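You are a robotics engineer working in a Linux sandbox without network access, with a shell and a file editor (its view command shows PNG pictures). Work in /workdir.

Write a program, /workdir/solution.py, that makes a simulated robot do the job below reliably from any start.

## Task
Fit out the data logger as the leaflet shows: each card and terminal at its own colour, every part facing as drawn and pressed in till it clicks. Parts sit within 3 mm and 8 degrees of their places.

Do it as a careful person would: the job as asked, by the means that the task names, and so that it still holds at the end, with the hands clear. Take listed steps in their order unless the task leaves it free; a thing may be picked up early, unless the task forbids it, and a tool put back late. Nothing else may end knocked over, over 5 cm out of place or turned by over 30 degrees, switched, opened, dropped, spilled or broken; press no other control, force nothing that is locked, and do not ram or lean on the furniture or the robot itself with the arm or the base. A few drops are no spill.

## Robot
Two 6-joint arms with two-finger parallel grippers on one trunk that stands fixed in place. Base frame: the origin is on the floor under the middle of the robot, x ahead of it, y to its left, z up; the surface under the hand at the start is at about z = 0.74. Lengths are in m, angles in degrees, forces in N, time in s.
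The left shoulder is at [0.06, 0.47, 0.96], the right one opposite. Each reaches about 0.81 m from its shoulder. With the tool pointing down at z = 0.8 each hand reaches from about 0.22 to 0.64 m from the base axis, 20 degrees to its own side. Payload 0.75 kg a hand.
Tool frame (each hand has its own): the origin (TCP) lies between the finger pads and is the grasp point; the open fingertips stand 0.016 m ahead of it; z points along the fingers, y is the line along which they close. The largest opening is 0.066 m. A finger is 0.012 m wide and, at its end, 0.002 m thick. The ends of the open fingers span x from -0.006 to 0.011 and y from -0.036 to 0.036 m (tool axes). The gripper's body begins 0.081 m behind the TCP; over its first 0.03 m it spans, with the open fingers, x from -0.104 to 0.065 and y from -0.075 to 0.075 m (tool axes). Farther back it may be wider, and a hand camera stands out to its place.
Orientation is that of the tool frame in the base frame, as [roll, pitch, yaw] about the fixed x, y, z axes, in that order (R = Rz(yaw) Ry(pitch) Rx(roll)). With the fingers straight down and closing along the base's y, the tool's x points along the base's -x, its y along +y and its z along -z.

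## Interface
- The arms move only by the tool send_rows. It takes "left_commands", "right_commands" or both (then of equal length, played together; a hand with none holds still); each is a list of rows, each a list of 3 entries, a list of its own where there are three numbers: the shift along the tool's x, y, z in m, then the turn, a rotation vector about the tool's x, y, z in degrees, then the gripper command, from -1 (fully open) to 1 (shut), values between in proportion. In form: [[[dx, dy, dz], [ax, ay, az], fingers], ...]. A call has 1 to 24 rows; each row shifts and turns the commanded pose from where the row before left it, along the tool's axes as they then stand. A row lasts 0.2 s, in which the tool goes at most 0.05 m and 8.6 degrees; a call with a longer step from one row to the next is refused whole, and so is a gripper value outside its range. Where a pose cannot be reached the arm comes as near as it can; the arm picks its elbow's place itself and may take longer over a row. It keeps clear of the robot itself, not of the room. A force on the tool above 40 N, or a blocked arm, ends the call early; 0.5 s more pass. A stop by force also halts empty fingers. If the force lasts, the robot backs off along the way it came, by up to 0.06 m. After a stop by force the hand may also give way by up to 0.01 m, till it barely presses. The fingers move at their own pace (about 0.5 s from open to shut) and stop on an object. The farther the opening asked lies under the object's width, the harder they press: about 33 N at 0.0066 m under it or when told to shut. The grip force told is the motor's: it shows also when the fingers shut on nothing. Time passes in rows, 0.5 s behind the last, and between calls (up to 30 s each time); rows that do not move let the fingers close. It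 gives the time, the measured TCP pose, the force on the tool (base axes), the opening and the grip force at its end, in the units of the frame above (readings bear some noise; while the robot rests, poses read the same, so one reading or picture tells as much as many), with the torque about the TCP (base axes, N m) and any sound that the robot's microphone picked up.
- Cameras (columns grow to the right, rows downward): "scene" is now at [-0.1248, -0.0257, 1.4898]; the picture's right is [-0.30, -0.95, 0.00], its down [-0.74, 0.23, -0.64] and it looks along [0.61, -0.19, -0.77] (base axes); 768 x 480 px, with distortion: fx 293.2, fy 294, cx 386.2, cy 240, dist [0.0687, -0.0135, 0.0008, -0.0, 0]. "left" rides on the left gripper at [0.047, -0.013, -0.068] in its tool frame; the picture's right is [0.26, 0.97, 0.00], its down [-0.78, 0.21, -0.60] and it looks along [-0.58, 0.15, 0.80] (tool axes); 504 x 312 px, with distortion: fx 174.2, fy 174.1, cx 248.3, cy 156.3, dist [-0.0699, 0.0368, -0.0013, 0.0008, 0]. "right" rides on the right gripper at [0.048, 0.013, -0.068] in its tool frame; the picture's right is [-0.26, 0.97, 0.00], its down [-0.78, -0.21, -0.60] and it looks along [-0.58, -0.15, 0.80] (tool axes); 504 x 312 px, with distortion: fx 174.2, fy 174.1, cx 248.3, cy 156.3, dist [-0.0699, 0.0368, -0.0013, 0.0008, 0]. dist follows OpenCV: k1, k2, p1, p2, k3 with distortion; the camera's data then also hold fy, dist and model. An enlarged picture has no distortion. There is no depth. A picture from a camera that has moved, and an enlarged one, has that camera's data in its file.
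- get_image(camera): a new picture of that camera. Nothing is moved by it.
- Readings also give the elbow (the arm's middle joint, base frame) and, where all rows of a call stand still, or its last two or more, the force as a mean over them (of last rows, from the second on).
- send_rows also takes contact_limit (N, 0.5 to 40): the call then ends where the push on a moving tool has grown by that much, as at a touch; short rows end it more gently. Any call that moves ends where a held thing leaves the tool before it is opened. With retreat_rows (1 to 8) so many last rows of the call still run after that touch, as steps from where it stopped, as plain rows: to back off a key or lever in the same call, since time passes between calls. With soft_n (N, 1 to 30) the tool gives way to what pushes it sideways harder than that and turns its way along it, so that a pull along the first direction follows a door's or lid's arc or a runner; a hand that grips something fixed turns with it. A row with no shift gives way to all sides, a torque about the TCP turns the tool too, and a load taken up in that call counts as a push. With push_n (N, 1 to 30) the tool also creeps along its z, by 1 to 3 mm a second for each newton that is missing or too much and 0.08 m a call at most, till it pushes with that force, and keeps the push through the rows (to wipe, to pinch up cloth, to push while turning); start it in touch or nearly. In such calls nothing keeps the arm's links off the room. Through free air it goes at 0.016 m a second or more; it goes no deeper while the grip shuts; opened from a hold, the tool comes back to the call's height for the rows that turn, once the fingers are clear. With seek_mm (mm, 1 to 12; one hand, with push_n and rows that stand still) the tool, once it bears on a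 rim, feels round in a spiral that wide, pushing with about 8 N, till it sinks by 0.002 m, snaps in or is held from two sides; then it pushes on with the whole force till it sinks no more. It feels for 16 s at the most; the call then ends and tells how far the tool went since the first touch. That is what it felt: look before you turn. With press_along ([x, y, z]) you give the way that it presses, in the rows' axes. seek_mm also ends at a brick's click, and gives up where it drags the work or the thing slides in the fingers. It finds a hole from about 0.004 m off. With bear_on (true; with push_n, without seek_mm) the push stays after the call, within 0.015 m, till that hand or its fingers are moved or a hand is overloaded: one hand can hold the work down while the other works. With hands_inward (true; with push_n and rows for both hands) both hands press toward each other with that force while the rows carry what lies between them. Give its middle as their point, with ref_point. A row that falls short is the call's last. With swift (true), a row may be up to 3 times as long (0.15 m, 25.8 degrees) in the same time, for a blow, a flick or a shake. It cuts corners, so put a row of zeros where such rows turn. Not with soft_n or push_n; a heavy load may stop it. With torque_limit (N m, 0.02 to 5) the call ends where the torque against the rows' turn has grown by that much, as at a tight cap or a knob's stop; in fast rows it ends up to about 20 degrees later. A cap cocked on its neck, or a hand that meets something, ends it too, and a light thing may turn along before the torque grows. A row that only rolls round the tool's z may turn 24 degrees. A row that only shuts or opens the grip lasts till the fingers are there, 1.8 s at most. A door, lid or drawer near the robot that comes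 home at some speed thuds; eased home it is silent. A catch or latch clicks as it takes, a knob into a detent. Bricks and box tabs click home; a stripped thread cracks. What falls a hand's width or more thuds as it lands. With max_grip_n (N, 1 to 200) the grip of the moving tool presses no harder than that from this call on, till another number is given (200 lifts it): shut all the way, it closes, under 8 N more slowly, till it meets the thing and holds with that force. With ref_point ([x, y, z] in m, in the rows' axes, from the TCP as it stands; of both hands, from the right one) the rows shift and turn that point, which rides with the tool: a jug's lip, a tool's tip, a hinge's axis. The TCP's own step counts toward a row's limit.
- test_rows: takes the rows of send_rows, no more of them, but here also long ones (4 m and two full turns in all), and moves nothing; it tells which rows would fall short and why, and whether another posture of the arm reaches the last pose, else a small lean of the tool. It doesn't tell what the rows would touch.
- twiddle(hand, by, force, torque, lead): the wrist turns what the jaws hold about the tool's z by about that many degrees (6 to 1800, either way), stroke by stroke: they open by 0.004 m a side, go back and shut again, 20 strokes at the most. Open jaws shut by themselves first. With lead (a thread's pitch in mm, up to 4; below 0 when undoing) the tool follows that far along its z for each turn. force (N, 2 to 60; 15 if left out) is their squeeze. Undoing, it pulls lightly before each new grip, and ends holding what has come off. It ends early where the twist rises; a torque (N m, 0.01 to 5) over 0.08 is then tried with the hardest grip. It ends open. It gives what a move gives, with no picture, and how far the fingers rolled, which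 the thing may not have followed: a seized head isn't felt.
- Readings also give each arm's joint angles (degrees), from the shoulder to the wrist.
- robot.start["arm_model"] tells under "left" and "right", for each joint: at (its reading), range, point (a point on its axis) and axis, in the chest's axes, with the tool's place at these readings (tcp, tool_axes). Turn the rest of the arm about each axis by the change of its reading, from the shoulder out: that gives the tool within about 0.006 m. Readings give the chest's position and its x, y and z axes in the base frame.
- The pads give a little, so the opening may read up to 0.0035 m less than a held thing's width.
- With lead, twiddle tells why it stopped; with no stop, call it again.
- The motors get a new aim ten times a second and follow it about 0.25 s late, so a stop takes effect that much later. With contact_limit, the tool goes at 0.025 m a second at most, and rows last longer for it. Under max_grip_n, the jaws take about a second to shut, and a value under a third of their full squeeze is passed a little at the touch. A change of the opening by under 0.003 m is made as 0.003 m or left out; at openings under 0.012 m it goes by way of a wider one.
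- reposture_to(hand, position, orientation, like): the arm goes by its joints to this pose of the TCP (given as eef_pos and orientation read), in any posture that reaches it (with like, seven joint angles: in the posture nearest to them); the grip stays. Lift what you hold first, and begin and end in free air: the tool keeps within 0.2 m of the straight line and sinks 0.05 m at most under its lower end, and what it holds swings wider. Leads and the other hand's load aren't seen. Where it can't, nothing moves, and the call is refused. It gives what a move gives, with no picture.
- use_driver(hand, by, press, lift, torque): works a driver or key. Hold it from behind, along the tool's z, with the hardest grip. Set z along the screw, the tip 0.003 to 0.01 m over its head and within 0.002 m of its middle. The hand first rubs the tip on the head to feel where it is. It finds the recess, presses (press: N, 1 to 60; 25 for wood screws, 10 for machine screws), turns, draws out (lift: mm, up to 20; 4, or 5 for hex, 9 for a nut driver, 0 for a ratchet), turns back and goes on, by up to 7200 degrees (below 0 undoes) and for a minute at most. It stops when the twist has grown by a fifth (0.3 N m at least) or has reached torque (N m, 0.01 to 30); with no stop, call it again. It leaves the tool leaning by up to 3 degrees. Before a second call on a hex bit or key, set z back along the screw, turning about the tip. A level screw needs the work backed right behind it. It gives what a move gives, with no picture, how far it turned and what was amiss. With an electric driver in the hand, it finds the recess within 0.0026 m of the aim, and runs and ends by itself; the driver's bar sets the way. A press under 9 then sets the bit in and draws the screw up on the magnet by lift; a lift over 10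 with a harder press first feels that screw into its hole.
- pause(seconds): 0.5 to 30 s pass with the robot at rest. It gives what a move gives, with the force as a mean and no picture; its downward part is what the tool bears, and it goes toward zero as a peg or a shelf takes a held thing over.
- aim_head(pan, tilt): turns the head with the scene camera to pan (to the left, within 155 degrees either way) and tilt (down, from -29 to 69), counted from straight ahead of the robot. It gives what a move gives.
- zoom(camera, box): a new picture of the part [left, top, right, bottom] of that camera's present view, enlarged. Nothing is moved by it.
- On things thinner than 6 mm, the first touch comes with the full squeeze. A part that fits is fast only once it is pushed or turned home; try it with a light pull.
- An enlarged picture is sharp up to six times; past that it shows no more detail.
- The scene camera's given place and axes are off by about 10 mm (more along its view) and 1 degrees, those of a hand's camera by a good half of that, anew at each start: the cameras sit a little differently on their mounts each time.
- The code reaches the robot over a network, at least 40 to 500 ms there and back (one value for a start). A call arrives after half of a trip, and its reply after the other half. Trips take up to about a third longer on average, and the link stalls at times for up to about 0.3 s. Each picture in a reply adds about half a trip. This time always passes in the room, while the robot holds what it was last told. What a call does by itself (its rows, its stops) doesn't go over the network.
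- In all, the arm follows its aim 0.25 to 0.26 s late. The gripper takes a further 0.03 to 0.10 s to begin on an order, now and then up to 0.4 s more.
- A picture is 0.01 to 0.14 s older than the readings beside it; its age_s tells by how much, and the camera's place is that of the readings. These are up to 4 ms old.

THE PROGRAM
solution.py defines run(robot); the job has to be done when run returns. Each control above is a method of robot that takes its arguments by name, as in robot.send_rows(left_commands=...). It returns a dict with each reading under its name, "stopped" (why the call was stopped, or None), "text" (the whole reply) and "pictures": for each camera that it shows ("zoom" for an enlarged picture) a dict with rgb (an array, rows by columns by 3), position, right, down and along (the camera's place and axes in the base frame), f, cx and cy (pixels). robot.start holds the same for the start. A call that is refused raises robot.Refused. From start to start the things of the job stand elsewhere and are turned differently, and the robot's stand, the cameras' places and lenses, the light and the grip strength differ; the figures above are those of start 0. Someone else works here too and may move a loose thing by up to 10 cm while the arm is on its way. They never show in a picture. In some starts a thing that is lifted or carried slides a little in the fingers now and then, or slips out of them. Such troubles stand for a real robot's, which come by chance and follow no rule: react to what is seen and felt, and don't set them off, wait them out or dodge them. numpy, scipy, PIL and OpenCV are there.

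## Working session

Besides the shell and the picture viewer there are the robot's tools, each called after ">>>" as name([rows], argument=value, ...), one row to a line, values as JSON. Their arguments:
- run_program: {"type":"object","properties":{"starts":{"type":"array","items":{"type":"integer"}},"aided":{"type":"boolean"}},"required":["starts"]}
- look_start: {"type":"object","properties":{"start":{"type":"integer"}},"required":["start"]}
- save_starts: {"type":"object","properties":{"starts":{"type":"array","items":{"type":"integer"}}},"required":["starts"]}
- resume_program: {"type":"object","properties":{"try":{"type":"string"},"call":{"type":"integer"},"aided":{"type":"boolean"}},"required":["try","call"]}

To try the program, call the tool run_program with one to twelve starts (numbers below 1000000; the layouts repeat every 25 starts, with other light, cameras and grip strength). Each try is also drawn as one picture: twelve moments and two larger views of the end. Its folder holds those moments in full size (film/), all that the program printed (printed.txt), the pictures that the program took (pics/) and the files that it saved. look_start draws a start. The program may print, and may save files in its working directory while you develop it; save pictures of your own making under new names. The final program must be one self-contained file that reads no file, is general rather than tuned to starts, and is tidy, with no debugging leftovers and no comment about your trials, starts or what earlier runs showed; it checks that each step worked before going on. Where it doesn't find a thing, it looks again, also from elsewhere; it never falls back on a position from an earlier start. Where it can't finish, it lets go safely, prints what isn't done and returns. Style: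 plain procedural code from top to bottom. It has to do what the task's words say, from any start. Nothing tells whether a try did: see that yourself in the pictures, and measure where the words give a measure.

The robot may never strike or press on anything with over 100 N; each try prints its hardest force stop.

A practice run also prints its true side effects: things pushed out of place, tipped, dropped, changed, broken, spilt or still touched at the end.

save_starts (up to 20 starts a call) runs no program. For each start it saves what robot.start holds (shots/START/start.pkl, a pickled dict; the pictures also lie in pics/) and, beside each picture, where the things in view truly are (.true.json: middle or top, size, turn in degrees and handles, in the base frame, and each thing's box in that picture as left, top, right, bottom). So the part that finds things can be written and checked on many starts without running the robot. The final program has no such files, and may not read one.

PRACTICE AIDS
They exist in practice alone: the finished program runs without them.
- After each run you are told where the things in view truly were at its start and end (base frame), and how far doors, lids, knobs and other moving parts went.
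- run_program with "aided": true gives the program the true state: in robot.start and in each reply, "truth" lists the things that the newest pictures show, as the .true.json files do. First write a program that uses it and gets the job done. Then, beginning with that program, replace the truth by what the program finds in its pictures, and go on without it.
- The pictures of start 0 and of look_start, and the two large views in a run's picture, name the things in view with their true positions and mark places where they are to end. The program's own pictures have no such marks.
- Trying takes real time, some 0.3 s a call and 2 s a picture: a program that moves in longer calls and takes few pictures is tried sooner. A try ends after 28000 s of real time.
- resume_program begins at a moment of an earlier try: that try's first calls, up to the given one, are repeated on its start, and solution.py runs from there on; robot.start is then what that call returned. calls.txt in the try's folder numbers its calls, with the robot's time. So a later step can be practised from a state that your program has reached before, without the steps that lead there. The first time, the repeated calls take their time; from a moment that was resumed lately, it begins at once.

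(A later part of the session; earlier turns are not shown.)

```bash
cd /workdir/src; cat t2.py; sed -n 1,200p ../runs/017_start0/printed.txt | cut -c1-220 | head -90; tail -30 ../runs/017_start0/calls.txt | cut -c1-250
```

```text
def wake(robot):
    note_reply(robot.start)
    LENSES.update(robot.start['pictures'])
    for hand, arm in ARMS.items():
        arm['told'] = inv(arm['read']) @ camera_pose(robot.start['pictures'][hand])
        jump(robot, hand, joints_for(hand, shift(310, 480 * SIDE[hand], 1030) @ leaning(0, 0)))
        find_mount(robot, hand)
    find_chassis(robot)
    for part in PARTS:
        if part['name'] in RACK:
            part.update(T=WORLD['chassis'] @ shift(y=RACK[part['name']]), lodged=True)
    C = WORLD['chassis']
    for hand, s in SIDE.items():
        travel(robot, hand, shift(500, 100 * s, 940) @ leaning(-20 * s, 45, 180))
        take_bearings(hand, [hand_view(robot, hand, apply(C, (0, 50 * s, 20)), 1.5)])
        park(robot, hand)


def run(robot):
    wake(robot)
    C = WORLD['chassis']
    tip = np.array([2.6, 0, 16])
    part = PARTS[3]
    hand, grip, place, home = plan(part)
    arm = ARMS[hand]
    G = part['grips'][grip]; print(hand, G.round(2))
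    set_fingers(robot, hand, 28)
    travel(robot, hand, shift(z=45) @ part['T'] @ G)
    take_bearings(hand, [hand_view(robot, hand, apply(part['T'], (0, 0, 40)), 1.7)])
    sink(robot, hand, shift(z=16) @ part['T'] @ G, tip, 8, 9)
    sink(robot, hand, part['T'] @ G, tip, 5)
    print('width', set_fingers(robot, hand, 0), arm['force'])
    arm.update(held=part, hold=inv(tool_now(hand)) @ part['T']); part['lodged'] = False
    glide(robot, hand, shift(z=45) @ part['T'] @ inv(arm['hold']), 6)
    travel(robot, hand, shift(z=62) @ place @ inv(arm['hold']))
    def state(tag):
        D = inv(place) @ tool_now(hand) @ arm['hold']; print(tag, 'F', arm['force'], 'p', D[:3, 3], 'r', turn_of(D), arm['width'], 'lag', (solve_joints(hand, arm['aim']) - arm['q']).round(1))
    for dx, dy, push in ((0, 0, 8), (0, 3, 8), (3, 0, 8), (-2, -2.5, 8), (0, 0, 22)):
        views = [hand_view(robot, hand, apply(tool_now(hand) @ arm['hold'], (0, 0, 35)), 1.7)]
        take_bearings(hand, views, part); see_held(hand, views)
        sink(robot, hand, shift(dx, dy, 28) @ place @ inv(arm['hold']), arm['hold'][:3, 3], 5, 9)
        state('before %s %s' % (dx, dy)); lag = solve_joints(hand, arm['aim']) - arm['q']
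        reply = send(robot, hand, [], 6, push_n=push, seek_mm=4, press_along=(-tool_now(hand)[2, :3]).tolist())
        print('\n'.join(l for l in reply['text'].split('\n') if not l.startswith(('right', 'chest', 'head', 'left_e', 'left_j', 'left_o')))); print([k for k in reply if not k.startswith(('left', 'right'))])
        state('after')
        send(robot, hand, [], 3); state('still')
        if push < 10:
            arm['aim'] = arm['read']
            glide(robot, hand, shift(z=45) @ place @ inv(arm['hold']), 6); state('lifted')
            jump(robot, hand, joints_for(hand, shift(z=50) @ place @ inv(arm['hold']))); state('jumped')
    views = [hand_view(robot, hand, apply(tool_now(hand) @ arm['hold'], (0, 0, 35)), 1.7)]
    take_bearings(hand, views, part); see_held(hand, views); state('end')
    set_fingers(robot, hand, 21)
    arm['aim'] = arm['read']
    glide(robot, hand, shift(z=40) @ tool_now(hand))
  mount left [-3.9  5.7 10.8 -0.2  0.   0.2] 0.93
  mount right [-1.1  8.5 -9.2 -0.1 -0.  -0. ] 0.93
   [0]   [1]  chassis [542.  -55.5 750. ] [-0.3  0.2 -0.5] 0.67
  travel left [  46.   23.   92.  -41.   29. -124.] lift 0 short 0
   [2]  bearings left [-12.1  -6.8   3.   -0.3  -2.3  -1.8] 0.58 prior [15.9 18.8 21.7  3.5  2.6  3. ]
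    error [-0.6  0.1  0.2  2.8  1.5 -1.1 13.1 -0.7  3.6]
  travel left [ -2. -23. 119.  -3.  82.  -1.] lift 0 short 0
  travel right [  46.   23.   92.  -41.   29. -124.] lift 0 short 0
   [3]  bearings right [ 3.8  7.6 -0.5 -2.9 -1.1  1.7] 0.6 prior [15.8 18.8 21.7  3.5  2.6  3. ]
    error [-0.5 -0.4  0.4  1.5 -1.1  1.7 -4.4 -6.8 -0.7]
  travel right [ -0. -19. 115.  -1.  85.  -2.] lift 0 short 0
  plan power card 2.3 0.7 home
left [[  0.74   0.     0.67 -18.64]
 [  0.    -1.     0.    -0.  ]
 [  0.67   0.    -0.74  72.15]
 [  0.     0.     0.     1.  ]]
  travel left [ 47.  34.  90. -56.  36. -94.] lift 5 short 0
   [4]  bearings left [-0.2 -0.  -0.2 -0.1  0.4 -0.1] 0.63 prior [2.9 3.6 4.5 0.9 0.7 0.9]
    error [-0.3  0.2 -0.   2.3  1.8 -0.6 13.6  1.   2.9]
    sink [-0.9  3.5 10.6] [0.3 0.9 0.3] [-4.   3.2  1.4] [ 0.  -0.4 -0.8 -0.6 -0.1  0.2]
    sink [0.6 0.7 5.4] [-0.1  0.2  0.1] [-2.3  3.3  1.4] [-0.  -0.2 -0.8  0.1 -0.2 -0.6]
    sink [-0.3 -0.1 -0.3] [ 0.1  0.4 -0.1] [-2.6  0.6  2.1] [-0.1 -0.3 -0.7  0.  -0.2 -0.5]
    sink [-0.6 -0.7 10.4] [ 0.1  0.5 -0.3] [-1.3  2.   2.8] [-0.2 -0.3 -0.7 -0.2 -0.1 -0.1]
    sink [ 0.6 -1.1  8.8] [-0.1  0.3 -0.3] [-0.3  0.5  2.5] [-0.2  0.  -0.7 -0.2 -0.1 -0. ]
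    sink [ 0.3 -0.6  2.5] [ 0.   0.5 -0.2] [-1.6  2.3  1.5] [-0.1 -0.1 -0.7  0.   0.1 -0.2]
    sink [ 0.2 -0.  -0.1] [ 0.1  0.5 -0. ] [-1.5  0.4  1.9] [-0.  -0.1 -0.7 -0.2  0.2  0. ]
width 13.0 [-3.7  2.4  2.8]
  travel left [  54.   53.   45.  -40.   58. -114.] lift 10 short 0
   [5]  bearings left [-0.5  0.5 -0.4  0.1 -0.   0.1] 0.6 prior [4.1 2.5 3.6 0.7 0.7 0.7]
    error [-0.4  0.1 -0.   2.5  1.6 -0.8 13.1  0.1  2.6]
   [6]  held [ 1.  -0.   0.1 -0.   0.7  0.2] 0.67
    sink [ 1.4  1.7 24.8] [ 0.6 -0.1  0.2] [-6.8  7.5  0.7] [-0.2 -0.8 -0.3  0.  -0.5 -0.1]
    sink [ 2.4  0.  19.8] [ 0.2 -0.2  0.2] [ 0.5 -1.2  0.9] [-0.  -0.7 -0.5  0.2  0.1 -0.3]
    sink [ 2.3 -0.4 18.9] [ 0.1 -0.2  0.2] [-0.8  0.2  0.6] [ 0.  -0.4 -0.5  0.3  0.1 -0.3]
    sink [-0.7  0.9 11.2] [0.4 0.6 0.4] [-2.8  5.7  0.2] [ 0.1 -0.4 -0.8 -0.1  0.2 -0.2]
    sink [-0.8  0.7  6.6] [0.6 0.8 0.3] [-3.7  3.4  1.8] [ 0.1 -0.4 -0.5 -0.4 -0.2  0.2]
    sink [-0.9 -0.   1.5] [0.4 0.9 0.4] [-2.8  2.8  0.6] [ 0.1 -0.4 -0.5 -0.7 -0.3  0.2]
    sink [-0.2 -0.5 -1.9] [0.7 0.5 0.1] [ 1.2 -1.9  1.8] [ 0.  -0.5 -0.8 -0.2  0.1  0. ]
before 0 0 F [ 1.2 -1.9  1.8] p [-0.18 -0.54 26.08] r [0.71 0.51 0.1 ] 12.7 lag [ 0.  -0.5 -0.8 -0.2  0.1  0. ]
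  stop: stopped in row 6 (left hand): it sank and bears again, or is held from two sides; the commanded pose is now the measured one
t: 83.7
left_force: [-4.0, 4.7, 0.3]
left_mean force: [1.01, -1.34, 6.94]
left_torque: [-0.08, -0.2, -0.14]
left_gripper_width: 0.0127
left_grasp_force: 33.2
left joints allow a turn about the tool's z of: [70.0, -280.0]
the left tool went since the first touch: [-0.0035, 0.0034, -0.0197]
stopped in row 6 (left hand): it sank and bears again, or is held from two sides; the commanded pose is now the measured one
['stopped', 'text', 't', 'the left tool went since the first touch', 'chest position', 'chest axes', 'head pan, tilt', 'stopped in row 6 (left hand)', 'pictures']
after F [-4.   4.7  0.3] p [2.24 1.43 5.64] r [ 0.65 -3.15  0.18] 12.7 lag [0. 0. 0. 0. 0. 0.]
still F [-2.1  4.6 -0.9] p [2.24 1.43 5.64] r [ 0.65 -3.15  0.18] 12.7 lag [0. 0. 0. 0. 0. 0.]
lifted F [ 0.4 -1.5 -2.5] p [ 2.55 -3.37 54.74] r [-0.84 -0.67 -0.06] 12.7 lag [-0.  -1.3 -0.1 -0.2  0.2  0.1]
jumped F [ 1.6 -3.5  0. ] p [ 0.85 -1.4  53.05] r [-0.42 -0.26 -0.16] 12.7 lag [ 0.  -0.8 -0.7 -0.2  0.6 -0.1]
   [7]  bearings left [-0.5  0.3 -0.3 -0.1 -0.1 -0. ] 0.61 prior [1.4 1.5 2.2 0.5 0.4 0.4]
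    error [-0.4 -0.1  0.2  2.6  1.7 -0.9 13.9 -1.   2.2]
   [8]  held [ 0.2 -0.1 -0.2 -0.5 -0.3  0.1] 0.68
    sink [-0.8  0.6 18. ] [ 0.2  0.4 -0. ] [-2.2  1.9  0.4] [-0.1 -0.8 -0.9 -0.   0.2 -0.3]
    sink [-0.4  0.5 10.6] [ 0.6  0.7 -0.1] [-5.8  8.5  0.1] [-0.1 -0.8 -0.  -0.4 -0.4  0.4]
    sink [-0.5 -0.1  7. ] [ 0.3  0.6 -0. ] [ 1.2 -2.   1.6] [-0.1 -0.9  0.4 -0.6 -0.8  0.5]
    sink [0.6 0.1 3.2] [-0.2  0.5  0. ] [-0.8  1.1  2. ] [-0.  -0.8  0.5 -0.8 -0.8  0.6]
    sink [ 1.2  0.3 -0.9] [-0.   0.3 -0.3] [ 0.6 -1.6  2. ] [ 0.2 -0.8  0.3 -0.8 -0.4  0.8]
    sink [ 0.9  1.9 -3.2] [ 0.3  0.  -0.2] [ 2.5 -3.9  3.5] [ 0.2 -0.7 -0.4 -0.2  0.1  0.4]
before 0 3 F [ 2.5 -3.9  3.5] p [ 0.9   4.88 24.79] r [ 0.28  0.01 -0.19] 12.7 lag [ 0.2 -0.7 -0.4 -0.2  0.1  0.4]
  stop: stopped in row 6 (left hand): it sank and bears again, or is held from two sides; the commanded pose is now the measured one
t: 101.7
left_force: [-3.3, 6.3, -0.1]
left_mean force: [-3.28, 3.29, 5.44]
left_torque: [-0.12, -0.27, -0.13]
left_gripper_width: 0.0127
left_grasp_force: 33.1
left joints allow a turn about the tool's z of: [60.0, -280.0]
the left tool went since the first touch: [0.0003, -0.001, -0.0154]
stopped in row 6 (left hand): it sank and bears again, or is held from two sides; the commanded pose is now the measured one
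['stopped', 'text', 't', 'the left tool went since the first touch', 'chest position', 'chest axes', 'head pan, tilt', 'stopped in row 6 (left hand)', 'pictures']
after F [-3.3  6.3 -0.1] p [1.45 0.75 5.44] r [ 0.3  -0.35 -0.49] 12.7 lag [0. 0. 0. 0. 0. 0.]
still F [-3.8  4.9 -0.6] p [1.45 0.75 5.44] r [ 0.3  -0.35 -0.49] 12.7 lag [0. 0. 0. 0. 0. 0.]
lifted F [ 13.2 -17.2 -13.8] p [-2.14  2.85 19.5 ] r [0.89 0.97 0.36] 13.0 lag [ 0.2 -4.1 -1.   0.1  0.8 -0.7]
jumped F [  9.8 -10.6 -11.6] p [-2.8   3.17 22.21] r [0.96 1.19 0.49] 13.0 lag [ 0.2 -3.7 -0.8 -0.1  0.7 -0.8]
   [9]  bearings left [-0.1  0.5  0.2 -0.  -0.   0. ] 0.58 prior [1.1 1.3 1.7 0.4 0.4 0.3]
    error [-0.4 -0.2  0.4  2.6  1.7 -0.9 14.4 -1.6  1.7]
   [10]  held [-0.7  0.   2.2 -1.   1.  -0.2] 0.68
before 3 0 F [  9.8 -10.6 -11.6] p [-2.14  1.03 19.84] r [ 0.17  0.35 -0.  ] 13.0 lag [ 0.1 -3.7 -0.7 -0.2  0.4 -0.7]
  stop: stopped in row 6 (left hand): it sank and bears again, or is held from two sides; the commanded pose is now the measured one
t: 114.0
left_force: [-4.5, 6.9, -0.1]
left_mean force: [-1.27, 1.3, 3.49]
left_torque: [-0.15, -0.21, -0.22]
left_gripper_width: 0.013
left_grasp_force: 33.3
48 92.3 s send_rows
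49 93.5 s send_rows
50 94.8 s send_rows
51 96.0 s send_rows
52 97.1 s send_rows
53 101.7 s send_rows
54 103.0 s send_rows
55 106.0 s send_rows
56 106.9 s reposture_to
57 107.2 s zoom
58 114.0 s send_rows
59 115.4 s send_rows
60 117.2 s send_rows
61 118.2 s reposture_to
62 118.5 s zoom
63 124.9 s send_rows
64 126.2 s send_rows
65 128.6 s send_rows
66 129.6 s reposture_to
67 129.8 s zoom
68 131.7 s send_rows
69 132.8 s send_rows
70 133.9 s send_rows
71 135.1 s send_rows
72 136.3 s send_rows
73 143.3 s send_rows
74 144.7 s send_rows
75 144.9 s zoom
76 147.1 s send_rows
77 148.9 s send_rows
```

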